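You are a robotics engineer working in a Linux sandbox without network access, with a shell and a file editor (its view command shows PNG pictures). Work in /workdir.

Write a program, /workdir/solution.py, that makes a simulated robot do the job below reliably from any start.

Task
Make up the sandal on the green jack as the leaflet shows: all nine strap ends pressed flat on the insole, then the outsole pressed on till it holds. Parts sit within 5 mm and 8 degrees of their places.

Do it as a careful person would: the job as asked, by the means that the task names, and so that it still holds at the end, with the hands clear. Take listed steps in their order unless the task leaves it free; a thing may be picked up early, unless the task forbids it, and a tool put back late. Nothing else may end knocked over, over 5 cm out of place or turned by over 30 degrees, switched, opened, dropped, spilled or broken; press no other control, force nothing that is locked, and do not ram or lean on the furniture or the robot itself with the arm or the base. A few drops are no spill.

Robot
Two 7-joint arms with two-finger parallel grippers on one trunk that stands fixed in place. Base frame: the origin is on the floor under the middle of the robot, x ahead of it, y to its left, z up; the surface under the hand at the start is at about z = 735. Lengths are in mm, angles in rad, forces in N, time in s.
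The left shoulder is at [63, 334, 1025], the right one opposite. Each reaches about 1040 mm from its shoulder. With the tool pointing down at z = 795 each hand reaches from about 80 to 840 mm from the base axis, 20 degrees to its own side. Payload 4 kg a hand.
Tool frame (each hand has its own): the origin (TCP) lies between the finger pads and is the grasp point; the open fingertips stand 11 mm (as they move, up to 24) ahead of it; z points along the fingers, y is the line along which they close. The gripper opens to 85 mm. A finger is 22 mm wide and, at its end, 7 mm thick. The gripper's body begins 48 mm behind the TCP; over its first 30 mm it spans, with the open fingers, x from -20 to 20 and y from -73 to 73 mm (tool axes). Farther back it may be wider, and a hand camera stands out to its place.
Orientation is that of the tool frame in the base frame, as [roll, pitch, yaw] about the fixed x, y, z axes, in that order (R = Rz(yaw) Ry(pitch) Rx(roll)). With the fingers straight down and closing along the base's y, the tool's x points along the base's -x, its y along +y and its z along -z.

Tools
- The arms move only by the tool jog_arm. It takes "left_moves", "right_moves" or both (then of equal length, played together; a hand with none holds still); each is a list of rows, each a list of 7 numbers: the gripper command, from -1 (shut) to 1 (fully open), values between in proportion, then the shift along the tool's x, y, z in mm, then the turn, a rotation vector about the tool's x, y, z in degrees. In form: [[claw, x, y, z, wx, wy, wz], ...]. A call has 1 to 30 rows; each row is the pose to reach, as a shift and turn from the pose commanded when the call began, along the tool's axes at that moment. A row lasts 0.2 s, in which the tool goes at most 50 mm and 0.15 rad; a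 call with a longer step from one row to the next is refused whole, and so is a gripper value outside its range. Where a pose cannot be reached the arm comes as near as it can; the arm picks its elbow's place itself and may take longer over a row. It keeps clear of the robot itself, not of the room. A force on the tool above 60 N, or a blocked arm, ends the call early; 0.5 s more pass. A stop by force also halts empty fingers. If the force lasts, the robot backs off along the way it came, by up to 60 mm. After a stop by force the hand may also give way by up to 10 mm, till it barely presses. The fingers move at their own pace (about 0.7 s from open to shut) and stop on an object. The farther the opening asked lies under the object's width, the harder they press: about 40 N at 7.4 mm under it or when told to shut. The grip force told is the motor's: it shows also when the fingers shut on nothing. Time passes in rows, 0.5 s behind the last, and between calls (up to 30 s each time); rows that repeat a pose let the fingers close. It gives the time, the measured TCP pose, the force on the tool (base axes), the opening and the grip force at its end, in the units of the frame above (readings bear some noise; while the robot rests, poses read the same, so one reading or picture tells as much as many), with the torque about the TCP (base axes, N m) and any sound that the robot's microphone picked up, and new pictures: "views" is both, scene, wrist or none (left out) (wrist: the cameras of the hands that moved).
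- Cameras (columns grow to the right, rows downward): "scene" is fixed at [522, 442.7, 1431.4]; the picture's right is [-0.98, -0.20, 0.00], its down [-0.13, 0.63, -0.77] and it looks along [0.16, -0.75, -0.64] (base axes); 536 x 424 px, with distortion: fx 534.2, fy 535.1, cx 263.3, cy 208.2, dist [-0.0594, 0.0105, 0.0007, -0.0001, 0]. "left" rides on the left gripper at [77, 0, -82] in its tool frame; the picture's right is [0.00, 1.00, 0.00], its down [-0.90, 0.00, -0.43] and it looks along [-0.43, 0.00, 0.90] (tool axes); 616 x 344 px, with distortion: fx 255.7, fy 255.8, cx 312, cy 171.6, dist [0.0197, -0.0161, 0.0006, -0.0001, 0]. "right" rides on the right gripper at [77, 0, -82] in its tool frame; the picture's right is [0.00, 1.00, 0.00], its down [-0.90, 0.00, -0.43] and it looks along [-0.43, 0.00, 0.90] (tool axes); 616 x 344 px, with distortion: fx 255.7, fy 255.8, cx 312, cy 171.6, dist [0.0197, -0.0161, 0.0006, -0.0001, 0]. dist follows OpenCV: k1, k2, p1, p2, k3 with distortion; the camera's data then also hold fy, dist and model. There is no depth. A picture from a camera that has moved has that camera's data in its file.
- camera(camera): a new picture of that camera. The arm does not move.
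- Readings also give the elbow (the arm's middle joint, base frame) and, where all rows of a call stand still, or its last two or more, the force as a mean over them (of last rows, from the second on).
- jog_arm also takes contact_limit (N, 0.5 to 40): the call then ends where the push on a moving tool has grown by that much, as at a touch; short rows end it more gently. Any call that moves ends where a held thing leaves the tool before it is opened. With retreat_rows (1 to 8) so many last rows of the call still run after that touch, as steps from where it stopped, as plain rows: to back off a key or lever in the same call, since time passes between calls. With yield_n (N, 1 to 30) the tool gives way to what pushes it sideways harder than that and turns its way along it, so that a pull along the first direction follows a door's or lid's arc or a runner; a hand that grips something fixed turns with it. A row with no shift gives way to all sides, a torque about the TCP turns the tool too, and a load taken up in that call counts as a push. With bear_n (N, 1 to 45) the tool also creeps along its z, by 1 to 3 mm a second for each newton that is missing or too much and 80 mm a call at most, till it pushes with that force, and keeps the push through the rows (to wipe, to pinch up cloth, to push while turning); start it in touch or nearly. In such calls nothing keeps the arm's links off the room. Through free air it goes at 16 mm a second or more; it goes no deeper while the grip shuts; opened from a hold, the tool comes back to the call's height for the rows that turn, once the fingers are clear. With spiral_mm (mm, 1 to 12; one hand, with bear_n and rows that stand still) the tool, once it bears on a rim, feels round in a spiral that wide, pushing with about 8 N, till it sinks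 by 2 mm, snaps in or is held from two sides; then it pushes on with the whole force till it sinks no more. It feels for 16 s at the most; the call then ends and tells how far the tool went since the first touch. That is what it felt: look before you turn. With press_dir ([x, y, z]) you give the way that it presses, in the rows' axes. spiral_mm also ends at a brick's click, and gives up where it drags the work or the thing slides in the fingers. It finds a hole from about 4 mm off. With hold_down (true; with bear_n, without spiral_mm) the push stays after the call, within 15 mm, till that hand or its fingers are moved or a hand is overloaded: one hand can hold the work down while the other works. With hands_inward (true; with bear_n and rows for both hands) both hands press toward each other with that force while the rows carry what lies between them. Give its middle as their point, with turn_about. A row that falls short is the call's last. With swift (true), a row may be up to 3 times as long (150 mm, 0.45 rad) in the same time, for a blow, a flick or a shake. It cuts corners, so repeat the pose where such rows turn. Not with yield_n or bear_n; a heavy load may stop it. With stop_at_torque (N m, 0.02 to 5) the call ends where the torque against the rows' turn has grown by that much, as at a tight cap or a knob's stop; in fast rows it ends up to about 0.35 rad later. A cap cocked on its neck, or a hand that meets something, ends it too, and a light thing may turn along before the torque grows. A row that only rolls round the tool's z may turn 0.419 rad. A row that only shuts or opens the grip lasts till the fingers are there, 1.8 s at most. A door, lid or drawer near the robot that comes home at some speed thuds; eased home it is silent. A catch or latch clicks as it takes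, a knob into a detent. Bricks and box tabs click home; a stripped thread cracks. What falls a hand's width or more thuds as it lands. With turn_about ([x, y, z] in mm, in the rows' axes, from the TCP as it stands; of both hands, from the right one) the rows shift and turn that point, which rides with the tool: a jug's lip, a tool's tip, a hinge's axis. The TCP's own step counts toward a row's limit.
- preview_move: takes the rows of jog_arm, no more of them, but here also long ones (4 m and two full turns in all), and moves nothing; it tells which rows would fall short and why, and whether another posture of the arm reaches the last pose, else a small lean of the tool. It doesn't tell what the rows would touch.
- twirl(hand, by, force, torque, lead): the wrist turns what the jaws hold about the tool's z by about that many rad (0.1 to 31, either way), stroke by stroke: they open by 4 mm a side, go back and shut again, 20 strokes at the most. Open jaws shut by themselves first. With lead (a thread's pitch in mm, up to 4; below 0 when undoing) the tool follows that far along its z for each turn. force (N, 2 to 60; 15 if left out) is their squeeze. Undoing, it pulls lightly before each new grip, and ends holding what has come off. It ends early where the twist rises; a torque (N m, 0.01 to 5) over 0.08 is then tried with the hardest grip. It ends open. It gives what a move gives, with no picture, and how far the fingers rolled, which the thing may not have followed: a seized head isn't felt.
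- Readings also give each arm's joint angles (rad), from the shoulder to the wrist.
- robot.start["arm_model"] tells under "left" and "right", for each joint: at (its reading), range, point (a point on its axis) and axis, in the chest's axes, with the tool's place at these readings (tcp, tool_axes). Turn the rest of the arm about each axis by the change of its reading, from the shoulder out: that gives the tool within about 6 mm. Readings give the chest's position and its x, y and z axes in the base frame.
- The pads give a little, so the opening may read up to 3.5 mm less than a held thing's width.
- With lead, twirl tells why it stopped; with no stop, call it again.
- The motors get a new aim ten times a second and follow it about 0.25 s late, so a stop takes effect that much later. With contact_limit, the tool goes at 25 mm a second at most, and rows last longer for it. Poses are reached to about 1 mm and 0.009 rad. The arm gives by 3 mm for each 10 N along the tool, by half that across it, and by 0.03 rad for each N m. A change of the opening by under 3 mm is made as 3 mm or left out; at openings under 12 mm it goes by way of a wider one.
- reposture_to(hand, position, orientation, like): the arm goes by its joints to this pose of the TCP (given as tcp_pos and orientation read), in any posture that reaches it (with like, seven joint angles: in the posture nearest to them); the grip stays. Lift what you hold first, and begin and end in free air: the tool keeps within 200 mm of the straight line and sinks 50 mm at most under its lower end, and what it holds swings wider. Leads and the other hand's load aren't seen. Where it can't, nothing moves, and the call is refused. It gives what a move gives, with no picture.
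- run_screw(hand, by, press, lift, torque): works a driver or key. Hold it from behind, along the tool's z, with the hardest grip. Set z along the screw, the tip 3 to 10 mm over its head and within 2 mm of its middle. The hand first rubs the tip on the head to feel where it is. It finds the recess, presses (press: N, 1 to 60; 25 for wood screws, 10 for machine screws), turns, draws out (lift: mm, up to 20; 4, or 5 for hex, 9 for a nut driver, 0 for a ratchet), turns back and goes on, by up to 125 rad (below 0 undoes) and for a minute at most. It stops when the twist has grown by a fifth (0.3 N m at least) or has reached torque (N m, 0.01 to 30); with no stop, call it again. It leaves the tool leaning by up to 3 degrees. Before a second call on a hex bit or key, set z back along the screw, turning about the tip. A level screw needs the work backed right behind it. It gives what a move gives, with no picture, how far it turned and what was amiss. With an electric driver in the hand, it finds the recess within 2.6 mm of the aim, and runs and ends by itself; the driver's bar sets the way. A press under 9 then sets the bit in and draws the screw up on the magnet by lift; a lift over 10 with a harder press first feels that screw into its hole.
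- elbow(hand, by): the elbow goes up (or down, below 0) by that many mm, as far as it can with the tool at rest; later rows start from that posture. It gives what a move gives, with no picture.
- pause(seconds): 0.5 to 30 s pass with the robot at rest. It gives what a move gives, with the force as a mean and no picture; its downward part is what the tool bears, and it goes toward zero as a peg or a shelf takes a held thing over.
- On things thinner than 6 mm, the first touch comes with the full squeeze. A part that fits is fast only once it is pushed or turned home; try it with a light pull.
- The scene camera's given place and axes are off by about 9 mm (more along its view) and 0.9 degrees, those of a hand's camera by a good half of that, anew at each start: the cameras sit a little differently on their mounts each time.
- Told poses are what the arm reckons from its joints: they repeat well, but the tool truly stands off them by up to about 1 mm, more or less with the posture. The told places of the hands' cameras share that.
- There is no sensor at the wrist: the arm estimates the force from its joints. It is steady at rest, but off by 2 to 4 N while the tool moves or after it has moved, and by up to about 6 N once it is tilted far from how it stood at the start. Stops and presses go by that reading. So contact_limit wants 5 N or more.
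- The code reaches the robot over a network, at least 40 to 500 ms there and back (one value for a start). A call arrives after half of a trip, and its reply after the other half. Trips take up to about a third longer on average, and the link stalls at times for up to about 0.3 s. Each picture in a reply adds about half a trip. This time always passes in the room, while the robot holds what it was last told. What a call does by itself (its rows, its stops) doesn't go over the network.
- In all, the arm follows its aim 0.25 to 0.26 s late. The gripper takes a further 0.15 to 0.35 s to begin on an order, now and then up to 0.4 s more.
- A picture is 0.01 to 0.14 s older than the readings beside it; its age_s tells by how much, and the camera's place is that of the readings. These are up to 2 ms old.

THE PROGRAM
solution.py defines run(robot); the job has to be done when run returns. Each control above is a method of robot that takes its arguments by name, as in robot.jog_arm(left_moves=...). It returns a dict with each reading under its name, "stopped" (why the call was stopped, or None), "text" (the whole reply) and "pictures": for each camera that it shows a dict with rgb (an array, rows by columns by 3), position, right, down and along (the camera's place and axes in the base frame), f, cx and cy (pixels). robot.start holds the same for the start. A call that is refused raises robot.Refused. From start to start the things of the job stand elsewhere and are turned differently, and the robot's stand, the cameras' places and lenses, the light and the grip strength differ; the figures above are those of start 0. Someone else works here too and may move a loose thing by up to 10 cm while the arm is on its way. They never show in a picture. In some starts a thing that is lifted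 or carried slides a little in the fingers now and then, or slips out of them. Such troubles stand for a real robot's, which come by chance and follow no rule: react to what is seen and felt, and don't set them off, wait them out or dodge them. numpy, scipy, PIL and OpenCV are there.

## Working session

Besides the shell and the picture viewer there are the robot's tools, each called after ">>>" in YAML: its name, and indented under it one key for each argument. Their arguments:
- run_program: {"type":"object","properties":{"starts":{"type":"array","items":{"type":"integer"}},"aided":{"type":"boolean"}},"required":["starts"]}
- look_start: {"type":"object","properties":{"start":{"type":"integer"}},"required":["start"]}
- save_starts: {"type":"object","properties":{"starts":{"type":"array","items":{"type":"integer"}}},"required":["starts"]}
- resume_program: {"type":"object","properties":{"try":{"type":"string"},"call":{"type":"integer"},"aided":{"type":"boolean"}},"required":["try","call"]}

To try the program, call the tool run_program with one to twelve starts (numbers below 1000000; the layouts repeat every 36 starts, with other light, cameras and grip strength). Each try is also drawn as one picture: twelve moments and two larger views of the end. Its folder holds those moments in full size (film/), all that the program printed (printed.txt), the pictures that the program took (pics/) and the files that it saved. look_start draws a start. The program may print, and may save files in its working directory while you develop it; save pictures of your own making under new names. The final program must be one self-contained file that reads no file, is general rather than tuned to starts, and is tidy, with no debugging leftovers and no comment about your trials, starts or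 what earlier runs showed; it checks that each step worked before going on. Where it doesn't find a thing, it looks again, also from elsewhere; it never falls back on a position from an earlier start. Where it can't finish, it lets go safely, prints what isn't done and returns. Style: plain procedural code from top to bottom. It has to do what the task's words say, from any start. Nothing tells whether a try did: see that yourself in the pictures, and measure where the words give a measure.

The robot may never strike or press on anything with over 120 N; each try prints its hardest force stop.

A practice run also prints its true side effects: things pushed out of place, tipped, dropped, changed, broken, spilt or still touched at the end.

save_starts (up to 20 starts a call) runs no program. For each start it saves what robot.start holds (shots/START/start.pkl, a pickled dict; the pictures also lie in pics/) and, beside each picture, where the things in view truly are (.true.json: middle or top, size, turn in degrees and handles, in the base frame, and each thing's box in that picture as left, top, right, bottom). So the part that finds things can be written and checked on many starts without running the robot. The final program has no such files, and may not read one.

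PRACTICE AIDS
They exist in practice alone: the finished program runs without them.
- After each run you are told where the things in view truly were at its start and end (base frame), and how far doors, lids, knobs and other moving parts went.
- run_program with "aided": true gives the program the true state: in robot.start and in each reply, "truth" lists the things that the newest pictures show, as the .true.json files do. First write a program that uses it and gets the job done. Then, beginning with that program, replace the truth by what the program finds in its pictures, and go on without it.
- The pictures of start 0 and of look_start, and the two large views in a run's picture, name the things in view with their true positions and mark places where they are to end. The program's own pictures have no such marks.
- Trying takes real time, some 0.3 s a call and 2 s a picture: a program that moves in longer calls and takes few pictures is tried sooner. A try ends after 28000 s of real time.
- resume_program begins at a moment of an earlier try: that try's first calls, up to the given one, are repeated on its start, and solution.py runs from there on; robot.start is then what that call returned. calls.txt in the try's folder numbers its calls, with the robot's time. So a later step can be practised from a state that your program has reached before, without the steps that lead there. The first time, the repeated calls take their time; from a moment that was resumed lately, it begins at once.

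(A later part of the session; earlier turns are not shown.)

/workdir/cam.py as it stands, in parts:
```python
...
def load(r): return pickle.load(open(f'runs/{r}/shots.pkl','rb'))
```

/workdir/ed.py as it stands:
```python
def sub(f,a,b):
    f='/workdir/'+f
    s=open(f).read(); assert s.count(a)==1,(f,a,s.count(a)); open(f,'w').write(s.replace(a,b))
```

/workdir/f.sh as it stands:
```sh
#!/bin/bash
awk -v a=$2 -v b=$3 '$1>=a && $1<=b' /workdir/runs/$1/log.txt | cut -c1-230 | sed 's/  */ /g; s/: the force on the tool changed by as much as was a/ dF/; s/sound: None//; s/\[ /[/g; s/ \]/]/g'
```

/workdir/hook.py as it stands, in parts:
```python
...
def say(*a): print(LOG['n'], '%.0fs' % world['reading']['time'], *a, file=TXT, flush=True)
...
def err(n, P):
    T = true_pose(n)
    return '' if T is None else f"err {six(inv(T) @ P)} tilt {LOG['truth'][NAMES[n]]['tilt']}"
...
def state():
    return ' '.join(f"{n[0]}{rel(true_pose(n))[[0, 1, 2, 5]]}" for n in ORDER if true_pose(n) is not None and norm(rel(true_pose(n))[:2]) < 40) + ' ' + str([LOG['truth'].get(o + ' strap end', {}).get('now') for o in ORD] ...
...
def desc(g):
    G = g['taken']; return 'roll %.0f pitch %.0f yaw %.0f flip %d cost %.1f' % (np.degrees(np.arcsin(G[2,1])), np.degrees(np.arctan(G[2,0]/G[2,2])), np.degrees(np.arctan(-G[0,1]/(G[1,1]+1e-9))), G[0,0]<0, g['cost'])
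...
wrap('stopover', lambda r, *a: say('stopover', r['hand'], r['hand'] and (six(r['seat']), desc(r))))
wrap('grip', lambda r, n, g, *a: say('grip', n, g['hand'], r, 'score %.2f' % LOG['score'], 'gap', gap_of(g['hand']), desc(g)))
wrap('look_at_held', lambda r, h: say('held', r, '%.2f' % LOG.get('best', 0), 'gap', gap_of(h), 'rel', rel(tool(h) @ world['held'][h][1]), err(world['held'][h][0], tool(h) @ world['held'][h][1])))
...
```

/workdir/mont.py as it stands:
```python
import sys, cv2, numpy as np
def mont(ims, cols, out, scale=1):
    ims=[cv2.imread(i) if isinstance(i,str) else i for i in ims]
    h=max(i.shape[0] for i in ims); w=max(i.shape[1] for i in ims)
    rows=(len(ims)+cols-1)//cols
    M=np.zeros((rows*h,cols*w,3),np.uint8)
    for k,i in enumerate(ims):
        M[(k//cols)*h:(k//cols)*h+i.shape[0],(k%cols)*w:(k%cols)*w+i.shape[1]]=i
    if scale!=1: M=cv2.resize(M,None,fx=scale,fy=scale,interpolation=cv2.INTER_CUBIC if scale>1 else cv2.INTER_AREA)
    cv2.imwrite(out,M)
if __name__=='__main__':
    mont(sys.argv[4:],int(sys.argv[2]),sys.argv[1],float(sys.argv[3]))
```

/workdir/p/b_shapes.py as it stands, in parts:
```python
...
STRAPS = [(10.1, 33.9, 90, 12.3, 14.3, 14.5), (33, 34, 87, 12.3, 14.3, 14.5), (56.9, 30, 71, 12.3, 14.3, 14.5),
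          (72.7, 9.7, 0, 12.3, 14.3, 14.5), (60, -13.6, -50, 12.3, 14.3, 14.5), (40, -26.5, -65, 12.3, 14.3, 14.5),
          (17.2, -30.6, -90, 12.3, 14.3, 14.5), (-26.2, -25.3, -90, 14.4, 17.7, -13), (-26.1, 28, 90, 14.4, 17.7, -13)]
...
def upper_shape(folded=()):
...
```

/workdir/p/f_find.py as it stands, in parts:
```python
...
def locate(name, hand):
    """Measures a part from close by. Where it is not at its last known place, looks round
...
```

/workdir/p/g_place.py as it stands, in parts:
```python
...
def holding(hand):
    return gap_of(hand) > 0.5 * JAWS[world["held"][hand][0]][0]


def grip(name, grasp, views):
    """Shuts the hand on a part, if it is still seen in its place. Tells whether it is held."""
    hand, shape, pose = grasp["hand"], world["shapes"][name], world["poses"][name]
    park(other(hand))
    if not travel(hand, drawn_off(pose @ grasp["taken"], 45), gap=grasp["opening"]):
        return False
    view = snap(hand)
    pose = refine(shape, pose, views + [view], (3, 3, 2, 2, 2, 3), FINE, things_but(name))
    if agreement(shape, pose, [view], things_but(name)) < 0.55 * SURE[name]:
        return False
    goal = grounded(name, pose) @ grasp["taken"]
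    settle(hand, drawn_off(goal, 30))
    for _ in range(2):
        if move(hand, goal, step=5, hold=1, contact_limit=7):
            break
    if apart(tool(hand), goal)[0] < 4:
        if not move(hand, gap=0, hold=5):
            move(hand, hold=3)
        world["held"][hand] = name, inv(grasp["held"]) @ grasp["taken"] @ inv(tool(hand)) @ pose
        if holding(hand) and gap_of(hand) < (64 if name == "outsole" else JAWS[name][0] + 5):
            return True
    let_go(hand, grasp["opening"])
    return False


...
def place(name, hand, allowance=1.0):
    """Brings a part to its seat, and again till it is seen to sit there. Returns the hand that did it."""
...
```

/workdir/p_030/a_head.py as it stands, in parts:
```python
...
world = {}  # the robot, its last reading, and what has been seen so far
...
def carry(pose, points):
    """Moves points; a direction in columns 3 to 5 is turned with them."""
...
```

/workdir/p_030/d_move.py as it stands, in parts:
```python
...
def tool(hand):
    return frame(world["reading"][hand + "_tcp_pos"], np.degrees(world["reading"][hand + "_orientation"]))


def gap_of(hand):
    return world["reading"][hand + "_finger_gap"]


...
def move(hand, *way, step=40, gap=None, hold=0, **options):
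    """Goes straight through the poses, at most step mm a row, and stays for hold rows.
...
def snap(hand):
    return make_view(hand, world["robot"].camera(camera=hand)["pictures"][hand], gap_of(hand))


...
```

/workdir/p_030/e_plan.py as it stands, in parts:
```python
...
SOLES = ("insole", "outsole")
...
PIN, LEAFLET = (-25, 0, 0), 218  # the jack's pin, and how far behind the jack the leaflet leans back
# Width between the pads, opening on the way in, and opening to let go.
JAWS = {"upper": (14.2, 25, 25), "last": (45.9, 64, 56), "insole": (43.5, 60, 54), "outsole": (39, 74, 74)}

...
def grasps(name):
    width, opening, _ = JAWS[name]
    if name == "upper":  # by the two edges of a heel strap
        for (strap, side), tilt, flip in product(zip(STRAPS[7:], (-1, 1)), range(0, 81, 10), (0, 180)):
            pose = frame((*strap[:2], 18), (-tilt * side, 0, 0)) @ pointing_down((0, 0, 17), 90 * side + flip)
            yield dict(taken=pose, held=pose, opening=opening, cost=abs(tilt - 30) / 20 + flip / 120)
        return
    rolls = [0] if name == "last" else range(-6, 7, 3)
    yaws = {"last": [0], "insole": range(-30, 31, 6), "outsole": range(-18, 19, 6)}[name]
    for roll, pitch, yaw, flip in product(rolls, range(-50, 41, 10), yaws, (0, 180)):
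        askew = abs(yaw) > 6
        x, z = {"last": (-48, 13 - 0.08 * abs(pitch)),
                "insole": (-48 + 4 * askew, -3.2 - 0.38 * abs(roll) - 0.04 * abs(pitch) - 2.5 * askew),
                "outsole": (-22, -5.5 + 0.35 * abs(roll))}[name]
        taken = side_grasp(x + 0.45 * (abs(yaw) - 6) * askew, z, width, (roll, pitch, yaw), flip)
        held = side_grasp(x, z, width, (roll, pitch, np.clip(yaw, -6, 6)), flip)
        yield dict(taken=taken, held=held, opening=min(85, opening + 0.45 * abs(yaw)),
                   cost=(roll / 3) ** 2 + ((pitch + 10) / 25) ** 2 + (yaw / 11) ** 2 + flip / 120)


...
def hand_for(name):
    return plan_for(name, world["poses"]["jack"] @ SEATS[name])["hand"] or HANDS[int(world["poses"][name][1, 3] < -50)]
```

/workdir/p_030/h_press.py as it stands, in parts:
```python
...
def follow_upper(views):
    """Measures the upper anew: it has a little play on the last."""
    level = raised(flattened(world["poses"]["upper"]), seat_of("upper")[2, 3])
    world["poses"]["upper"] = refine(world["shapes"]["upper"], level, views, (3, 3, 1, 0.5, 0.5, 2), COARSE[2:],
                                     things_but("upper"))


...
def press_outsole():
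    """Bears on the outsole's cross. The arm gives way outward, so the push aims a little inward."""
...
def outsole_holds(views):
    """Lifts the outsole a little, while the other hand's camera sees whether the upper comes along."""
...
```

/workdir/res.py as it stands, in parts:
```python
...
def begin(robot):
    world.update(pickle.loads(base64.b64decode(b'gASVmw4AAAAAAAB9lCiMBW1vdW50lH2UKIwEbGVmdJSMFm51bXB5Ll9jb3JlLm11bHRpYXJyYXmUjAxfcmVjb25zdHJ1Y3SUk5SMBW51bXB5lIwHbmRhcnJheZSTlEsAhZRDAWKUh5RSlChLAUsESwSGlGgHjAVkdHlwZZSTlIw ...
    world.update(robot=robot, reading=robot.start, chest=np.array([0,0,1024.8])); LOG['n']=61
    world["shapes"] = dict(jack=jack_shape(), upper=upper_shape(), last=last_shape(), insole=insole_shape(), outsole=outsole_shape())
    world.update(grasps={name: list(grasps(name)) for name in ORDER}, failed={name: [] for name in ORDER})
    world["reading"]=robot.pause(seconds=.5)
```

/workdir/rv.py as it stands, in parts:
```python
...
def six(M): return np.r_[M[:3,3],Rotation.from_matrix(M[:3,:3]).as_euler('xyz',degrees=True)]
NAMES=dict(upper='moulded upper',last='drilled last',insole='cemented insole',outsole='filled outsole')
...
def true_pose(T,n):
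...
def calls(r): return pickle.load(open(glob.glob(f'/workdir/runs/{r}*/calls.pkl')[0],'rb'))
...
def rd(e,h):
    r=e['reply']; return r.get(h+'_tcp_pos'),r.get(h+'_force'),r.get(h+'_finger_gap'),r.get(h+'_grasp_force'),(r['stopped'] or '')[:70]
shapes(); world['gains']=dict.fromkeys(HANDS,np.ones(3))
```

```bash
cd /workdir && ./f.sh 031_start34 75 600 | grep -v -e search -e presser -e ' lay True' | sed 's/\[125.0[0-9., ]*\]//; s/\[\(0.[12]\|None\)\(, \(0.[12]\|None\)\)*\]//' | cut -c1-165; ./f.sh 031_start32 290 305
```

```text
77 163s measure upper 0.51 rel [6.2 -2.9 84.2 -0.1 0.1 -0.2] err [0.1 -0.1 -0.9 -0.1 0.2 0.2] tilt 0
77 163s PLACED upper u[6. -2.8 85.1 -0.4] 
83 172s measure last 0.65 rel [27.6 -184.2 52.4 0.3 0.3 -12.1] err [0.1 0.5 0.7 0.3 0.3 -0.] tilt 0
88 180s grip last right True score 0.38 gap 45.6 roll 0 pitch 0 yaw -0 flip 0 cost -0.8
92 185s held True 0.57 gap 45.6 rel [4.9 -0.4 180. 0.5 -1.5 0.7] err [-0.7 -0.7 -2.7 0.5 -1.5 -0.2] tilt 0
95 190s held True 0.56 gap 45.6 rel [6.8 -0.6 117.3 0.1 -0.3 0.4] err [1.2 -0.8 -1.4 0.1 -0.3 0.5] tilt 2
108 209s measure last 0.59 rel [5.2 0.1 81.8 0.5 0.1 -0.9] err [0.5 0. -0.9 0.5 0.1 -0.7] tilt 0
108 209s measure last 0.59 rel [5.2 0.1 81.8 0.4 0.1 -0.9] err [0.5 0. -0.9 0.4 0.1 -0.8] tilt 0
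108 209s measure upper 0.50 rel [6.4 -2.5 84.8 0.7 0. 0.1] err [0.4 0.1 -0.3 0.7 0.1 0.2] tilt 0
108 209s PLACED last u[5.9 -2.6 85.1 -0.] l[4.6 0.1 82.7 -0.1] 
114 219s measure insole 0.89 rel [159.4 -78.2 14.2 -0.9 -0.2 -85.9] err [0.2 0.9 -0.5 -0.9 -0.2 0.2] tilt 0
121 233s grip insole right True score 0.57 gap 43.7 roll -6 pitch 10 yaw -0 flip 0 cost 5.2
125 240s held True 0.67 gap 43.7 rel [6. -0.6 158.7 1.4 0.9 0.2] err [0.3 0.2 -2. 1.4 0.9 0.4] tilt 2
127 241s held True 0.65 gap 43.7 rel [5.6 0.2 150.6 1. -0.4 0.2] err [-0. -0.1 -2.1 1. -0.4 0.3] tilt 1
138 258s measure insole 0.80 rel [6.3 -0.4 115.3 -0.5 -0.5 0.2] err [0.5 0.4 -0.4 -0.5 -0.5 0.3] tilt 0
138 258s PLACED insole u[6. -2.5 85.1 -0.4] l[4.6 0.1 81.7 -1.1] i[5.8 -0.7 115.7 -0.1] 
205 360s FOLDED u[5.8 -2.7 85.1 0.3] l[4.6 0.1 81.7 -0.1] i[3.8 -1. 115.7 -0.1] 
211 369s measure insole 0.60 rel [4.2 -1. 115.2 -0.7 -0.3 -0.2] err [0.4 0. -0.5 -0.7 -0.3 -0.1] tilt 0
211 369s measure insole 0.60 rel [4.2 -1. 115.1 -0.7 -0.3 -0.2] err [0.4 0.1 -0.6 -0.7 -0.3 -0.1] tilt 0
211 369s PLACED insole u[5.8 -2.7 85.1 0.3] l[4.6 0.1 81.7 -0.1] i[3.8 -1. 115.7 -0.1] 
218 384s measure insole 0.60 rel [3.8 -1.1 115.2 0.4 0.1 -0.5] err [-0. 0.1 -0.5 0.4 0.1 -0.5] tilt 0
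218 384s measure insole 0.60 rel [3.8 -1.1 115.3 0.5 0.1 -0.5] err [-0. 0.1 -0.4 0.5 0.1 -0.5] tilt 0
224 394s measure outsole 0.89 rel [152.1 132.1 8. -0.7 -0.4 -76.4] err [-0.6 0.3 0.3 -0.7 -0.4 -0.3] tilt 0
232 408s grip outsole left True score 0.78 gap 40.3 roll -0 pitch -50 yaw 18 flip 0 cost 3.6
236 416s held True 0.58 gap 40.3 rel [7.1 -0.5 161.2 0.1 0.7 -0.] err [-0.6 0. 0.5 0.1 0.7 1.] tilt 2
238 418s held True 0.55 gap 40.3 rel [5.7 -2.1 159.9 -0.8 0.4 -0.9] err [1.8 0.1 -0.8 -0.8 0.4 0.2] tilt 2
251 440s measure outsole 0.81 rel [-0.1 -1.7 125.8 0.3 -0.9 1.] err [-1.1 1. 0.1 0.3 -0.9 0.] tilt 0
256 448s grip outsole left True score 0.73 gap 58.5 roll -0 pitch -30 yaw -6 flip 0 cost -1.0
260 452s held True 0.64 gap 58.5 rel [3.1 -2.5 160.7 -0.1 -0.9 -1.9] err [-2. 0.5 -0. -0.1 -0.9 0.1] tilt 2
262 453s held True 0.63 gap 58.5 rel [3. -1.6 160.5 0. -0.6 -0.7] err [-1.9 0.4 -0.2 0. -0.6 0.4] tilt 2
267 458s bond/place/bring/lay left stop: row 7 (left hand) dFs  F [0.2, 0.8, 2.5] at [639.5, -237.3, 881.0] gap 58.5
276 475s measure outsole 0.82 rel [3.7 -0.6 127.6 -0.9 -0.1 -0.3] err [-0.1 0.6 -0.1 -0.9 -0.1 -0.2] tilt 1
276 475s PLACED outsole u[5.8 -1.2 85.1 -0.7] l[4.4 0.9 81.7 -0.1] i[3.8 -1.2 115.7 -1.1] o[3.8 -1.2 127.7 -0.1] [0.2, 0.2, 0.2, 0.2, 0.2, 0.2, 0.2, -0.0, 0.2]
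281 486s bond/press_outsole right stop: row 9 (right hand) dF  F [-0.3, 1.2, 0.8] at [656.4, -237.4, 894.2] gap 0.0
282 488s bond/press_outsole right stop:  F [-7.7, -0.1, 47.7] at [656.7, -237.1, 893.6] gap 0.0
290 511s measure outsole 0.83 rel [4.4 -0.3 127.9 -0.3 -0.5 -0.2] err [-0.4 0.8 0.2 -0.3 -0.5 -0.2] tilt 1
297 522s grip outsole left True score 0.74 gap 58.5 roll -0 pitch -30 yaw -6 flip 0 cost -1.1
306 538s HOLDS False u[5.8 -0.9 85.1 -0.1] l[4.6 -0. 81.7 -0.1] i[4.9 -2. 115.7 0.9] o[4.9 -2. 127.7 -1.1] [0.2, 0.2, 0.2, 0.2, 0.2, 0.2, 0.2, -0.1, 0.2]
312 551s bond/press_outsole right stop: row 8 (right hand) dF  F [0.9, 1.5, 1.4] at [656.4, -237.4, 894.4] gap 0.0
313 553s bond/press_outsole right stop:  F [-5.5, -0.7, 46.6] at [656.9, -236.9, 893.4] gap 0.0
321 576s measure outsole 0.84 rel [5.6 -1.7 127.7 -0.7 0.3 -1.2] err [-0.5 1.1 0. -0.7 0.3 -0.1] tilt 1
326 585s grip outsole left True score 0.73 gap 58.9 roll -0 pitch -30 yaw -6 flip 0 cost -1.0
335 602s HOLDS False u[6.5 -1.1 85.1 0.1] l[4.6 -0. 81.7 -0.1] i[5.7 -0.9 115.7 1.9] o[5.2 -4. 127.7 -1.1] [0.2, 0.2, 0.2, 0.2, 0.2, 0.1, 0.2, -0.0, 0.2]
335 602s stopover left (array([456. , -112. , 746.1, 0. , 0. , 0.]), 'roll -0 pitch -30 yaw -6 flip 0 cost 5.9')
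341 614s measure outsole 0.82 rel [5.3 -3.3 127.7 -3.5 -0.6 -1.3] err [0.1 0.7 0. -3.5 -0.6 -0.3] tilt 4
348 624s grip outsole left True score 0.76 gap 58.5 roll -0 pitch -30 yaw -6 flip 0 cost 5.9
352 629s held True 0.72 gap 58.5 rel [-218.9 92.7 157.9 -0.2 0.5 8.6] err [0.6 0.4 0.2 -0.2 0.5 0.7] tilt 1
355 633s held True 0.68 gap 58.5 rel [-222.1 94.1 47.3 -0.1 -0.9 8.9] err [-0.3 0.2 -0.4 -0.1 -0.9 -0.] tilt 1
371 663s FOLDED u[6. -1.7 85.1 -0.2] l[4.6 0.1 81.7 -0.1] i[5.8 -0.7 115.7 1.9] 
377 671s measure insole 0.64 rel [6.2 -0.8 115.3 -0.9 0.1 2.1] err [0.4 -0.1 -0.4 -0.9 0.1 0.2] tilt 0
377 671s PLACED insole u[6. -1.7 85.1 -0.2] l[4.6 0.1 81.7 -0.1] i[5.8 -0.7 115.7 1.9] 
383 680s measure insole 0.64 rel [6.3 -0.8 115.5 -0.5 -0.1 2.2] err [0.5 -0.1 -0.2 -0.5 -0.1 0.3] tilt 0
383 680s measure insole 0.64 rel [6.3 -0.8 115.5 -0.6 -0. 2.2] err [0.6 -0.1 -0.2 -0.6 -0. 0.3] tilt 0
389 691s measure outsole 0.92 rel [-219.9 96.1 7.9 -0.3 -0.1 9.] err [0. 0.5 0.2 -0.3 -0.1 0.2] tilt 0
396 703s grip outsole right True score 0.78 gap 39.5 roll -0 pitch -10 yaw -0 flip 0 cost -2.0
400 709s held True 0.71 gap 39.5 rel [6.5 -0.2 158.5 -0.1 -1. 3.4] err [-1.2 0.3 -1.2 -0.1 -1. 0.5] tilt 1
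402 710s held True 0.71 gap 39.5 rel [5.1 0.3 161. 0. -0.4 2.3] err [-1.5 -0.1 -0.7 0. -0.4 0.5] tilt 2
416 732s measure outsole 0.84 rel [7.1 0.3 125. -0.1 -0.2 1.9] err [0.5 -0.1 -0.7 -0.1 -0.2 0.] tilt 0
416 732s PLACED outsole u[5.7 -1.8 85.1 -0.1] l[4.6 0.1 81.7 -0.1] i[3. -2.2 115.7 0.9] o[6.6 0.4 125.7 1.9] 
420 737s bond/press_outsole right stop: row 8 (right hand) dF  F [0.1, 0.8, -0.1] at [659.3, -238.5, 892.7] gap 0.0
421 739s bond/press_outsole right stop:  F [-6.4, 0.9, 46.6] at [659.4, -238.5, 892.2] gap 0.0
429 756s measure outsole 0.86 rel [7.5 0.5 124.9 0.2 -0.2 1.9] err [-0.1 -0.1 -0.8 0.2 -0.2 -0.] tilt 0
436 767s grip outsole right True score 0.68 gap 58.5 roll -0 pitch -10 yaw -0 flip 0 cost -2.0
445 788s HOLDS False u[6.5 -2.6 85.2 0.4] l[4.6 0.1 81.7 -0.1] i[4.1 -3. 115.7 0.9] o[7.9 -1.4 125.7 1.9] 
448 791s bond/press_outsole right stop: row 8 (right hand) dF  F [0.8, 0.8, -1.2] at [659.8, -238.1, 892.5] gap 0.0
449 793s bond/press_outsole right stop:  F [-7.1, 0.7, 46.1] at [660.2, -237.9, 892.0] gap 0.0
456 810s measure outsole 0.84 rel [9.3 -0.4 125.2 0.3 0. 2.] err [0.5 0.8 -0.5 0.3 0. 0.1] tilt 0
463 820s grip outsole right True score 0.70 gap 58.1 roll -0 pitch -10 yaw -0 flip 0 cost -2.0
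472 841s HOLDS False u[5.9 -1.7 85.1 -0.3] l[4.6 0.1 81.7 -0.1] i[5.1 -2.9 115.7 0.9] o[9.9 -1.1 126.7 1.9] [0.2, 0.2, 0.2, 0.2, 0.2, 0.2, 0.2, -0.1, 0.2]
472 841s stopover right (array([456. , -112. , 746.1, 0. , 0. , 0.]), 'roll -0 pitch -10 yaw -0 flip 0 cost 5.0')
478 853s measure outsole 0.85 rel [9.7 -0.7 126.7 -0.7 1.1 2.1] err [-0.2 0.5 -0. -0.7 1.1 0.2] tilt 2
483 861s grip outsole right True score 0.74 gap 58.5 roll -0 pitch -10 yaw -0 flip 0 cost 5.0
486 865s held True 0.76 gap 58.5 rel [-220.5 93.5 157.2 0.2 -0.2 9.7] err [-0. -0. -0.5 0.2 -0.2 0.8] tilt 1
489 869s held True 0.74 gap 58.5 rel [-220.4 94.6 48.6 -0.2 -0.7 8.4] err [0.2 0.1 -0.1 -0.2 -0.7 0.5] tilt 2
504 893s FOLDED u[6. -2.4 85.1 0.3] l[4.6 0.1 81.7 -0.1] i[5.1 -2.9 115.7 1.9] 
510 902s measure insole 0.65 rel [5.1 -2.4 115.3 -0.6 -0. 1.6] err [0. 0.5 -0.4 -0.6 -0. -0.2] tilt 0
516 912s grip insole right True score 0.58 gap 43.7 roll 0 pitch 0 yaw -0 flip 0 cost -0.9
517 912s held True 0.62 gap 43.7 rel [4. -2.1 114.1 -0.3 -0.5 1.1] err [-0.9 -0.2 -2.6 -0.3 -0.5 0.2] tilt 0
523 921s slid
529 929s measure insole 0.65 rel [5.4 0. 115.1 -1.4 0. 0.9] err [0.8 -0.1 -0.6 -1.4 0. 0.] tilt 0
529 929s PLACED insole u[6.8 -2.6 85.1 -0.1] l[5.6 0.2 81.7 -0.1] i[4.6 0.1 115.7 0.9] 
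535 939s measure insole 0.66 rel [5.3 0.1 115.1 -1.3 -0.1 0.9] err [0.6 0. -0.6 -1.3 -0.1 -0.] tilt 0
541 949s measure outsole 0.92 rel [-221.7 94.7 8.2 -0.3 -0. 8.8] err [-0.1 0.4 0.5 -0.3 -0. -0.1] tilt 0
546 959s grip outsole right True score 0.78 gap 40.3 roll -0 pitch -10 yaw -0 flip 0 cost -2.0
550 965s held True 0.73 gap 40.3 rel [4.1 -1.3 160.4 0. -2.5 -0.] err [-2.8 0.3 -0.3 0. -2.5 0.1] tilt 1
552 966s held True 0.70 gap 40.3 rel [5.5 -0.3 160.1 -0.1 0.7 0.9] err [-2.2 0.2 -0.6 -0.1 0.7 0.1] tilt 3
556 971s bond/place/bring/lay right stop: row 6 (right hand) dF  F [0.8, 1.8, 0.9] at [643.7, -238.9, 877.9] gap 58.1
565 988s measure outsole 0.85 rel [5.6 1.6 126.3 0.2 -0.1 1.1] err [0.1 0.3 -0.4 0.2 -0.1 0.2] tilt 0
565 988s PLACED outsole u[6.8 -1.6 85.1 -0.2] l[5.6 0.2 81.7 -0.1] i[5.5 1.2 115.7 0.9] o[5.5 1.2 126.7 0.9] 
568 992s bond/press_outsole right stop: row 8 (right hand) dF  F [0.0, 0.8, 0.6] at [658.2, -236.4, 893.7] gap 0.0
569 994s bond/press_outsole right stop:  F [-6.1, 0.3, 46.2] at [658.4, -236.1, 891.9] gap 0.0
576 1011s measure outsole 0.83 rel [6.1 1.7 125.2 0.1 -0.1 1.1] err [-0.3 0.4 -0.5 0.1 -0.1 0.3] tilt 0
581 1019s grip outsole right True score 0.70 gap 58.5 roll -0 pitch -10 yaw -0 flip 0 cost -2.0
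589 1037s HOLDS True u[7.5 -1. 85.3 -0.] l[6.5 1.4 81.7 -0.1] i[6.6 0.4 115.7 0.9] o[6.6 0.4 125.7 0.9] 
590 1040s END u[7.9 -1.4 85.7 -0.1] l[6.5 1.4 81.7 -0.1] i[6.6 0.4 115.7 0.9] o[6.6 0.4 125.7 0.9]  cpu 56.955384514
294 573s measure outsole 0.84 rel [2.2 -0.8 126.5 0.3 0.2 0.1] err [-0.5 0.4 -0.2 0.3 0.2 -0.2] tilt 0
294 573s PLACED outsole u[7.3 -1.9 85.1 1.1] l[5.1 0.8 81.7 1.4] i[3.2 -0.4 115.7 0.4] o[2.7 -1.2 126.7 0.4] [0.2, 0.2, 0.2, 0.2, 0.2, 0.2, 0.2, 0.2, 0.2]
294 573s presser left [180. -15. -22.8]
297 578s bond/press_outsole left stop: row 9 (left hand) dFs  F [0.5, -1.2, 3.1] at [742.5, 47.1, 894.0] gap 0.0
298 580s bond/press_outsole left stop: row 30 (left hand): the arm was blocked; the commanded pose is now th  F [-1.3, -0.3, 2.4] at [742.7, 47.1, 892.9] gap 0.0
305 599s measure outsole 0.84 rel [3.2 -1.8 125. 0.3 0.3 0.2] err [-0.3 -0. -0.7 0.3 0.3 -0.2] tilt 0
```

```bash
cd /workdir && export OMP_NUM_THREADS=1 OPENBLAS_NUM_THREADS=1; cat > t_out.py <<'E'
exec(open("rv.py").read())
import re
for d in sorted(glob.glob('runs/0[2-9]*_start*/calls.pkl')):
    r=d.split('/')[1]
    if int(r[:3])<int(sys.argv[1]): continue
    C=pickle.load(open(d,'rb'))
    for i,e in enumerate(C):
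        if e['where'].endswith('bond/place/bring/lay/let_go') and not C[i-1]['where'].endswith('let_go'):
            b=[x for x in C[:i] if 'pics' in x][-1]; a=[x for x in C[i:] if 'pics' in x][:3]
            if not a: continue
            TA={}; [TA.update(x['truth']) for x in a]
            TB={}; [TB.update(x['truth']) for x in [x for x in C[:i] if 'pics' in x][-12:]]
            h=list(b['pics'])[0]; J=b['world']['poses']['jack']
            def P(T,n): return true_pose(T,n)
            if P(TA,'insole') is None: TA[NAMES['insole']]=TB[NAMES['insole']]; fl='?'
            else: fl=' '
            def sh(n): return (six(inv(J)@P(TA,n))-six(inv(J)@P(TB,n)))[[0,1,5]]
            O=P(TA,'outsole'); mid=carry(inv(O)@P(TA,'upper'),(-26.15,1.35,34.5))[1]
            mid0=carry(inv(P(TB,'outsole'))@P(TB,'upper'),(-26.15,1.35,34.5))[1]
            f=[C[k]['reply'][h+'_force'][2] for k in (i-3,i-2,i-1)]; z=[C[k]['reply'][h+'_tcp_pos'][2] for k in (i-3,i-2,i-1)]
            G=inv(b['world']['held'][h][1])
            s=f"{r.replace('_start','/')} {e['n']} {h[0]} p{np.degrees(np.arctan(G[2,0]/G[2,2])):.0f} dz {z[1]-z[0]+8:.1f} {z[2]-z[0]+8:.1f} F {f} gap {C[i-2]['reply'][h+'_finger_gap']} | up {sh('upper')} in{fl}{sh('insole')} | o-i {six(inv(P(TA,'insole'))@O)[[0,1,2,5]]} mid {mid:.1f}"
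            print(re.sub(r'\s+',' ',s))
E
python t_out.py 30
```

```text
030/10 258 r p-39 dz -1.1 -1.0 F [-2.2, -1.4, 1.3] gap 56.8 | up [-0.9 -0.4 -1.3] in [-1.1 -0.9 0. ] | o-i [-1. 0.1 11. -1. ] mid -0.2
030/12 253 l p-21 dz -2.4 -2.4 F [3.4, 4.6, 6.6] gap 58.5 | up [ 0. -0.1 0.2] in [-0.1 -2. 1. ] | o-i [ 0.1 1. 11. -1. ] mid -0.6
030/13 259 l p-32 dz -1.9 -1.9 F [0.0, 2.8, 3.4] gap 58.0 | up [ 0.2 -1. -0.4] in [-1. -0.2 0. ] | o-i [-2.6 -2.5 10. -1. ] mid 0.2
030/13 284 l p-31 dz 1.0 1.2 F [0.4, 1.7, 2.6] gap 58.4 | up [ 0.2 0.2 -0.5] in [-1. -0.2 0. ] | o-i [ 0. 0. 11. 0.] mid -0.8
030/4 282 r p-9 dz 0.4 0.3 F [0.3, 4.8, 6.5] gap 57.8 | up [-0.2 0.3 -0.5] in [-0. -1. 0.] | o-i [ 0. -0. 11. -0.] mid 0.1
031/14 261 l p-41 dz -1.1 0.0 F [0.5, 1.6, 3.5] gap 57.2 | up [-0.2 0.4 0.5] in [-1.9 1.1 -1. ] | o-i [ 1.9 -2.1 11. 2. ] mid 0.6
031/15 267 l p-30 dz -1.7 -3.5 F [-1.5, 2.7, 3.9] gap 58.5 | up [-0. -0.5 0.2] in [0. 1. 0.] | o-i [-2.1 -1.9 10. 1. ] mid -0.8
031/16 297 l p-19 dz -1.5 -1.5 F [0.0, 3.2, 5.2] gap 58.5 | up [-0.5 -0.8 -0.2] in [ 0. 0. -1.] | o-i [-0. 0. 11. 2.] mid -0.2
031/17 249 l p-18 dz -0.9 -1.1 F [0.0, 2.4, 3.7] gap 58.3 | up [-0.4 -0.1 -0.6] in [-0.8 1.1 -1. ] | o-i [-0.1 -1. 11. 2. ] mid 0.6
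031/18 264 l p-20 dz -1.9 -1.9 F [-0.7, 0.7, 2.2] gap 58.4 | up [ 0.3 -0. -0.6] in [ 1. -1. -1.] | o-i [-1. 0. 11. 0.] mid 0.1
031/19 246 l p-8 dz -0.9 -1.0 F [3.1, 6.3, 4.5] gap 58.1 | up [ 0.2 -0.4 -0.6] in [-1. 0.1 -2. ] | o-i [ 0.1 1. 11. 3. ] mid -0.8
031/32 287 l p-20 dz -2.7 -2.8 F [0.2, 4.4, 4.6] gap 58.0 | up [ 0. -0.3 0.4] in [-0.5 -0.9 0. ] | o-i [-0.5 -0.9 11. 0. ] mid 0.3
031/34 244 l p-50 dz -1.9 -2.0 F [3.3, 6.8, 5.2] gap 56.6 | up [ 0.3 -0.1 0.1] in [0. 0. 0.] | o-i [-2.8 -1.5 10. 1. ] mid 1.2
031/34 269 l p-29 dz 0.8 1.1 F [1.7, 2.5, 2.7] gap 58.5 | up [ 0.1 1. -0.8] in [-0.2 1. 0. ] | o-i [ 0. 0. 12. 1.] mid 1.6
031/34 409 r p-9 dz -2.9 -3.7 F [-1.5, 0.0, 1.3] gap 58.1 | up [-0.3 -0.1 0.1] in [-2.8 -1.5 -1. ] | o-i [ 3.7 2.5 10. 1. ] mid 0.1
031/34 558 r p-7 dz -1.8 -1.9 F [-1.3, 0.9, 1.6] gap 58.1 | up [-0.1 1. -0.1] in [0.8 1.1 0. ] | o-i [ 0. 0. 11. -0.] mid -1.0
```

```bash
cd /workdir && export OMP_NUM_THREADS=1 OPENBLAS_NUM_THREADS=1; cat > e1.py <<'E'
from ed import sub
sub('p/e_plan.py','''# Width between the pads, opening on the way in, and opening to let go.
JAWS = {"upper": (14.2, 25, 25), "last": (45.9, 64, 56), "insole": (43.5, 60, 54), "outsole": (39, 74, 74)}''','''# Width between the pads, and the openings on the way in, to let go, and to hold (the foam only lightly).
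JAWS = {"upper": (14.2, 25, 25, 0), "last": (45.9, 64, 56, 0), "insole": (43.5, 60, 54, 0), "outsole": (54, 74, 74, 51)}''')
sub('p/e_plan.py','width, opening, _ = JAWS[name]','width, opening = JAWS[name][:2]')
sub('p/g_place.py','''    return gap_of(hand) > 0.5 * JAWS[world["held"][hand][0]][0]
''','''    return gap_of(hand) > 0.5 * JAWS[world["held"][hand][0]][0] and world["reading"][hand + "_grasp_force"] > 2
''')
sub('p/g_place.py','if not move(hand, gap=0, hold=5):','if not move(hand, gap=JAWS[name][3], hold=5):')
sub('p/g_place.py','gap_of(hand) < (64 if name == "outsole" else JAWS[name][0] + 5)','gap_of(hand) < JAWS[name][0] + (10 if name == "outsole" else 5)')
sub('hook.py',"'gap', gap_of(g['hand']), desc(g)))","'gap', gap_of(g['hand']), world['reading'][g['hand'] + '_grasp_force'], desc(g)))")
E
python e1.py; python resume.py 031_start34 211 > res.py; cat > x.py <<'E'
_rub=rub
def rub(hand,pose):
    snap(hand); say('before rub',state(), world['reading'][hand+'_force'], gap_of(hand)); _rub(hand,pose); snap(hand); say('after rub',state(), world['reading'][hand+'_force'])
_lah=look_at_held
def look_at_held(h):
    p=tool(h)@world['held'][h][1]; r=_lah(h); say('  predicted',err(world['held'][h][0],p),world['reading'][h+'_grasp_force']); return r
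def _run(robot):
    begin(robot); world['shapes']['upper']=upper_shape(STRAPS)
    hand = hand_for("outsole")
    follow_upper(locate("insole", hand))
    hand = place("outsole", hand)
    press_outsole(); outsole_holds(locate("outsole", hand))
E
./mk.sh hook.py res.py x.py
```

```text
1520 solution.py
```

>>> resume_program:
  try: "031_start34"
  call: 211
  aided: true

```text
start 34: the program ran to its end; ended at 537 s after 100 calls; force stops 0; side effects: none; picture: runs/032_start34/film.png
truly, at the start (base frame, mm): moulded upper middle [648.0, -132.0, 781.0], turned -35.0 degrees; drilled last middle [658.0, -426.0, 786.0], turned -21.0 degrees; cemented insole middle [804.0, -341.0, 749.0], turned -95.0 degrees; filled outsole middle [830.0, -133.0, 742.0], turned -85.0 degrees; eighth strap end middle [608.0, -143.0, 823.0], turned to 125.0 degrees (shut 0.0, open 125.0); ninth strap end middle [645.0, -90.0, 823.0], turned to 125.0 degrees (shut 0.0, open 125.0); first strap end middle [678.0, -107.0, 822.0], turned to 125.0 degrees (shut 0.0, open 125.0); seventh strap end middle [642.0, -171.0, 822.0], turned to 125.0 degrees (shut 0.0, open 125.0); sixth strap end middle [665.0, -181.0, 822.0], turned to 125.0 degrees (shut 0.0, open 125.0); second strap end middle [697.0, -120.0, 822.0], turned to 125.0 degrees (shut 0.0, open 125.0); peg block middle [636.0, -418.0, 753.0], turned -21.0 degrees; fifth strap end middle [689.0, -182.0, 822.0], turned to 125.0 degrees (shut 0.0, open 125.0); left footbed middle [584.0, -531.0, 750.0], turned -9.0 degrees; rib rest middle [584.0, -531.0, 741.0], turned -9.0 degrees; third strap end middle [715.0, -138.0, 822.0], turned to 125.0 degrees (shut 0.0, open 125.0)
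truly, at the end (base frame, mm): moulded upper middle [665.0, -243.0, 819.0], turned -9.0 degrees; drilled last middle [664.0, -240.0, 816.0], turned -9.0 degrees; cemented insole middle [661.0, -242.0, 850.0], turned -7.0 degrees; filled outsole middle [665.0, -245.0, 861.0], turned -10.0 degrees; ninth strap end middle [642.0, -220.0, 854.0], turned to 0.2 degrees (shut 0.0, open 125.0); first strap end middle [679.0, -218.0, 854.0], turned to 0.2 degrees (shut 0.0, open 125.0); second strap end middle [701.0, -222.0, 854.0], turned to 0.2 degrees (shut 0.0, open 125.0); toe rest middle [682.0, -110.0, 753.0], turned 2.0 degrees; peg block middle [636.0, -418.0, 753.0], turned -21.0 degrees; rib rest middle [804.0, -341.0, 741.0], turned -95.0 degrees; left footbed middle [584.0, -531.0, 750.0], turned -9.0 degrees; leaflet middle [974.0, -299.0, 868.0], turned -99.0 degrees; rib rest middle [584.0, -531.0, 741.0], turned -9.0 degrees; left toe strap middle [713.0, -546.0, 759.0], turned -9.0 degrees; left instep strap middle [787.0, -555.0, 758.0], turned -9.0 degrees; left tread sole middle [569.0, -630.0, 742.0], turned -9.0 degrees
truly, parts that move: eighth strap end turns from 0 (shut) to 125 (open) degrees: 125 at the start, -2 to 125 on the way, -0.1 at the end; ninth strap end turns from 0 (shut) to 125 (open) degrees: 125 at the start, -0.6 to 125 on the way, 0.2 at the end; first strap end turns from 0 (shut) to 125 (open) degrees: 125 at the start, -0.7 to 125 on the way, 0.2 at the end; seventh strap end turns from 0 (shut) to 125 (open) degrees: 125 at the start, -0.3 to 125 on the way, 0.2 at the end; sixth strap end turns from 0 (shut) to 125 (open) degrees: 125 at the start, -0.6 to 125 on the way, 0.2 at the end; second strap end turns from 0 (shut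) to 125 (open) degrees: 125 at the start, -0.5 to 125 on the way, 0.2 at the end; fifth strap end turns from 0 (shut) to 125 (open) degrees: 125 at the start, -0.5 to 125 on the way, 0.2 at the end; third strap end turns from 0 (shut) to 125 (open) degrees: 125 at the start, -0.2 to 125 on the way, 0.2 at the end
```

```bash
cd /workdir && cat > g.sh <<'E'
#!/bin/bash
./f.sh $1 ${2:-0} ${3:-9999} | grep -v -e ' search ' -e presser -e ' lay True' | sed 's/\[125.0[0-9., ]*\]//; s/\[\(0.[12]\|None\)\(, \(0.[12]\|None\)\)*\]//' | cut -c1-165
E
chmod +x g.sh; ./g.sh 032_start34
```

```text
219 386s measure insole 0.59 rel [3.9 -1.1 115.1 0.4 -0.1 -0.4] err [0.1 0.1 -0.6 0.4 -0.1 -0.4] tilt 0
219 386s measure insole 0.59 rel [3.8 -1.1 115.1 0.3 -0.1 -0.4] err [0.1 0.1 -0.6 0.3 -0.1 -0.4] tilt 0
225 395s measure outsole 0.87 rel [152.3 132. 7.2 0.6 -0.7 -76.6] err [-0.4 0.5 -0.5 0.6 -0.7 -0.5] tilt 0
232 408s grip outsole left True score 0.79 gap 52.8 3.1 roll -0 pitch -50 yaw 18 flip 0 cost 3.8
236 416s held True 0.60 gap 52.4 rel [6.3 -0.2 160.9 -0. 0.9 -0.1] err [-0.4 0.5 1.2 -0. 0.9 1.] tilt 1
236 416s predicted err [-2.1 -0.8 0.2 -0. 0.1 0.7] tilt 1 3.1
238 418s held True 0.64 gap 52.4 rel [3.9 -2.1 161.3 0.1 1. -0.4] err [0. 0.1 1.6 0.1 1. 0.6] tilt 1
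238 418s predicted err [-0.6 0.4 1.1 0.1 -0.1 0.6] tilt 1 3.3
241 421s place/bring/lay left stop: row 6 (left hand) dFs  F [0.6, 0.4, 4.9] at [632.2, -238.9, 876.6] gap 57.8
242 423s before rub u[5.7 -2.8 85.1 0.4] l[4.6 -0. 81.7 -0.1] i[3.8 -1.2 115.7 -0.1] o[3.9 -2.2 126.7 -1.1]  [0.6, 0.4, 4.9] 57.8
244 426s after rub u[5.7 -2.7 85.1 0.6] l[4.6 -0. 82.7 -0.1] i[1.8 -1.5 115.7 -0.1] o[1.8 -1.5 126.7 -1.1]  [1.9, -0.3, 5.2]
252 438s measure outsole 0.80 rel [1. -0.8 127.2 0.2 -0.8 -1.] err [-0.8 0.7 0.5 0.2 -0.8 0.1] tilt 0
258 448s grip outsole left True score 0.74 gap 59.3 29.3 roll -0 pitch -30 yaw -6 flip 0 cost -1.0
262 451s held True 0.71 gap 59.3 rel [4.1 -4.4 160.1 -0.1 -0.2 -0.7] err [-0.3 0.7 -0.6 -0.1 -0.2 0.4] tilt 2
262 451s predicted err [-1. 3.2 -0.9 -0.1 -0.1 0.6] tilt 2 29.1
264 452s held True 0.70 gap 59.3 rel [4. -1.9 160.8 0.3 0.4 -0.1] err [-0.9 0.1 0.1 0.3 0.4 -0.1] tilt 2
264 452s predicted err [-0.8 0.1 0.1 0.3 0.1 -0.1] tilt 2 29.4
270 459s before rub u[5.8 -2.7 85.1 -0.2] l[4.6 -0. 81.7 -0.1] i[1.1 -3.6 115.7 0.9] o[5.1 -3. 126.7 -0.1] [0.2, 0.2, 0.2, 0.2, 0.2, 0.2, 0.2, -2.0, 0.2] [0.4, 2.6, 
272 462s after rub u[5.7 -1.9 85.1 -0.] l[4.6 -0. 81.7 -0.1] i[1. -2.6 115.7 0.9] o[4.9 -2. 126.7 -1.1] [0.2, 0.2, 0.2, 0.2, 0.2, 0.2, 0.2, -2.0, 0.2] [0.3, 1.9, 5.7
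280 474s measure outsole 0.81 rel [4.3 -1.2 127.3 -1.4 0.5 -0.9] err [-0.6 0.8 0.6 -1.4 0.5 0.2] tilt 2
280 474s PLACED outsole u[5.7 -1.9 85.1 -0.] l[4.6 -0. 81.7 -0.1] i[1. -2.6 115.7 0.9] o[4.9 -2. 126.7 -1.1] [0.2, 0.2, 0.2, 0.2, 0.2, 0.2, 0.2, -0.1, 0.2]
284 484s press_outsole right stop: row 9 (right hand) dF  F [-0.1, 1.4, 0.4] at [656.3, -238.3, 894.2] gap 0.0
285 487s press_outsole right stop:  F [-7.2, 1.4, 47.2] at [656.5, -237.8, 893.5] gap 0.0
293 510s measure outsole 0.81 rel [5.3 -1. 127.5 -1.5 0.4 -0.8] err [-0.6 0.8 0.8 -1.5 0.4 0.3] tilt 2
300 520s grip outsole left True score 0.75 gap 59.3 29.5 roll -0 pitch -30 yaw -6 flip 0 cost -1.0
306 528s before rub u[6.6 -3. 85.2 0.2] l[4.6 -0. 81.7 -0.1] i[1.9 -2.5 115.7 1.9] o[7.3 -4.7 126.7 -0.1] [0.2, 0.2, 0.2, 0.2, 0.2, 0.2, 0.2, -0.2, 0.2] [0.8, 1.6, 2
308 531s after rub u[6.2 -2.8 85.1 0.5] l[4.6 -0. 81.7 -0.1] i[1.9 -2.5 115.7 1.9] o[6.4 -4.8 126.7 -0.1] [0.2, 0.2, 0.1, 0.2, 0.2, 0.2, 0.2, -1.8, 0.2] [0.2, 2.4, 3
311 537s HOLDS False u[5.9 -2.7 85.1 0.] l[4.6 -0. 81.7 -0.1] i[1.9 -2.5 115.7 1.9] o[6.4 -4.8 126.7 -1.1] [0.2, 0.2, 0.2, 0.2, 0.2, 0.2, 0.2, -0.1, 0.2]
311 537s END u[5.9 -2.7 85.1 0.] l[4.6 -0. 81.7 -0.1] i[1.9 -2.5 115.7 1.9] o[6.4 -4.8 126.7 -1.1] [0.2, 0.2, 0.2, 0.2, 0.2, 0.2, 0.2, -0.1, 0.2] cpu 6.464837988
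```

```bash
cd /workdir && export OMP_NUM_THREADS=1 OPENBLAS_NUM_THREADS=1; cat > t.py <<'E'
exec(open("rv.py").read())
C=calls('032_start34')
for e in C:
    if 236<=e['n']<=246 or 263<=e['n']<=273:
        if e['kind']=='jog_arm':
            r=e['reply']; print(e['n'],e['where'][-12:],r['left_tcp_pos'],np.degrees(r['left_orientation']),r['left_force'],r['left_finger_gap'],np.array(e['kw']['left_moves'][-1]),len(e['kw']['left_moves']))
            if e['n']==241: print(r['stopped'])
        else: print(e['n'],[ (n,e['truth'][NAMES[n]]['centre']) for n in SOLES if NAMES[n] in e['truth']])
E
python t.py
```

```text
236 [('insole', [663.0, -241.0, 850.0]), ('outsole', [666.0, -241.0, 894.0])]
237 ce/bring/lay [631.5, -239.1, 910.5] [-179.7  -50.2   -3.8] [3.3, 1.1, 1.8] 52.4 [ 0.2 -2.5  1.  -1.6 -0.3  0.9  0.2] 2
238 [('insole', [663.0, -241.0, 850.0]), ('outsole', [663.0, -242.0, 894.0])]
239 g/lay/settle [630.8, -238.7, 906.4] [179.5 -51.1  -3.2] [1.1, 0.9, 1.2] 52.4 [ 0.2 -3.5 -0.5  2.5 -0.1  1.  -0.2] 2
240 ce/bring/lay [632.0, -238.3, 881.7] [179.6 -51.1  -3.2] [2.6, 0.4, 4.0] 57.8 [  0.2 -18.6  -0.3  15.5   0.3   0.    0.2] 5
241 ce/bring/lay [632.2, -238.9, 876.6] [-179.5  -51.4   -4. ] [0.6, 0.4, 4.9] 57.8 [ 0.2 -9.4  0.3  6.7  0.2  0.   0.2] 6
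stopped in row 6 (left hand): the force on the tool changed by as much as was asked; the commanded pose now lies on the row's line, as far along as the tool got
242 [('insole', [663.0, -241.0, 850.0]), ('outsole', [663.0, -242.0, 861.0])]
243 /lay/rub/rub [630.0, -237.7, 876.8] [-179.8  -51.2   -3.7] [1.9, -0.3, 5.2] 57.8 [ 0.2 -1.4 -0.3 -0.1 -0.1 -0.3 -0.3] 12
244 [('insole', [661.0, -241.0, 850.0]), ('outsole', [661.0, -241.0, 861.0])]
245 g/lay/let_go [630.3, -238.0, 875.5] [-179.8  -51.2   -3.7] [1.9, 0.4, 2.1] 74.5 [ 0.7  0.   0.  -0.   0.   0.   0. ] 5
246 g/lay/let_go [630.0, -237.8, 921.0] [-179.9  -51.1   -3.7] [1.9, 0.6, 0.6] 74.5 [  0.7  35.1   0.  -28.2   0.    0.    0. ] 4
263 ce/bring/lay [638.6, -236.4, 911.7] [179.9 -30.  -14.7] [2.1, 0.8, 0.4] 59.3 [ 0.2 -0.1 -2.6 -0.7  0.2 -0.2 -0.2] 2
264 [('insole', [660.0, -242.0, 850.0]), ('outsole', [664.0, -242.0, 895.0])]
265 g/lay/settle [638.8, -235.5, 907.1] [179.5 -30.2 -14.5] [1.6, 0.3, 1.1] 59.3 [ 0.2 -2.  -0.5  2.9 -0.4  0.4  0.1] 2
266 g/lay/settle [638.6, -236.1, 909.2] [179.4 -30.2 -15. ] [0.9, 0.2, 0.8] 59.3 [ 0.2  0.3  0.4 -1.1 -0.1  0.2  0.3] 2
267 g/lay/settle [638.5, -236.0, 908.2] [179.8 -30.6 -15.2] [1.6, 0.7, 0.8] 59.3 [ 0.2 -0.7 -0.2  0.7  0.3  0.2 -0.2] 2
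268 ce/bring/lay [638.2, -235.1, 883.6] [179.4 -30.1 -14.5] [0.8, 1.7, 0.8] 59.3 [  0.2 -12.3  -0.2  20.6  -0.   -0.2  -0.3] 5
269 ce/bring/lay [638.4, -236.9, 877.0] [179.5 -30.8 -14.6] [0.4, 2.6, 4.7] 59.3 [ 0.2 -5.4  0.5 10.1  0.   0.3  0.3] 6
270 [('insole', [660.0, -243.0, 850.0]), ('outsole', [664.0, -243.0, 861.0])]
271 /lay/rub/rub [639.0, -235.9, 877.2] [179.4 -30.5 -15.1] [0.3, 1.9, 5.7] 59.3 [ 0.2 -0.7 -1.   0.7 -0.  -0.4  0.1] 11
272 [('insole', [660.0, -242.0, 850.0]), ('outsole', [664.0, -242.0, 861.0])]
273 g/lay/let_go [638.9, -235.8, 877.7] [179.4 -30.6 -15. ] [1.3, 1.5, 0.5] 74.1 [ 0.7  0.  -0.  -0.  -0.  -0.  -0. ] 5
```

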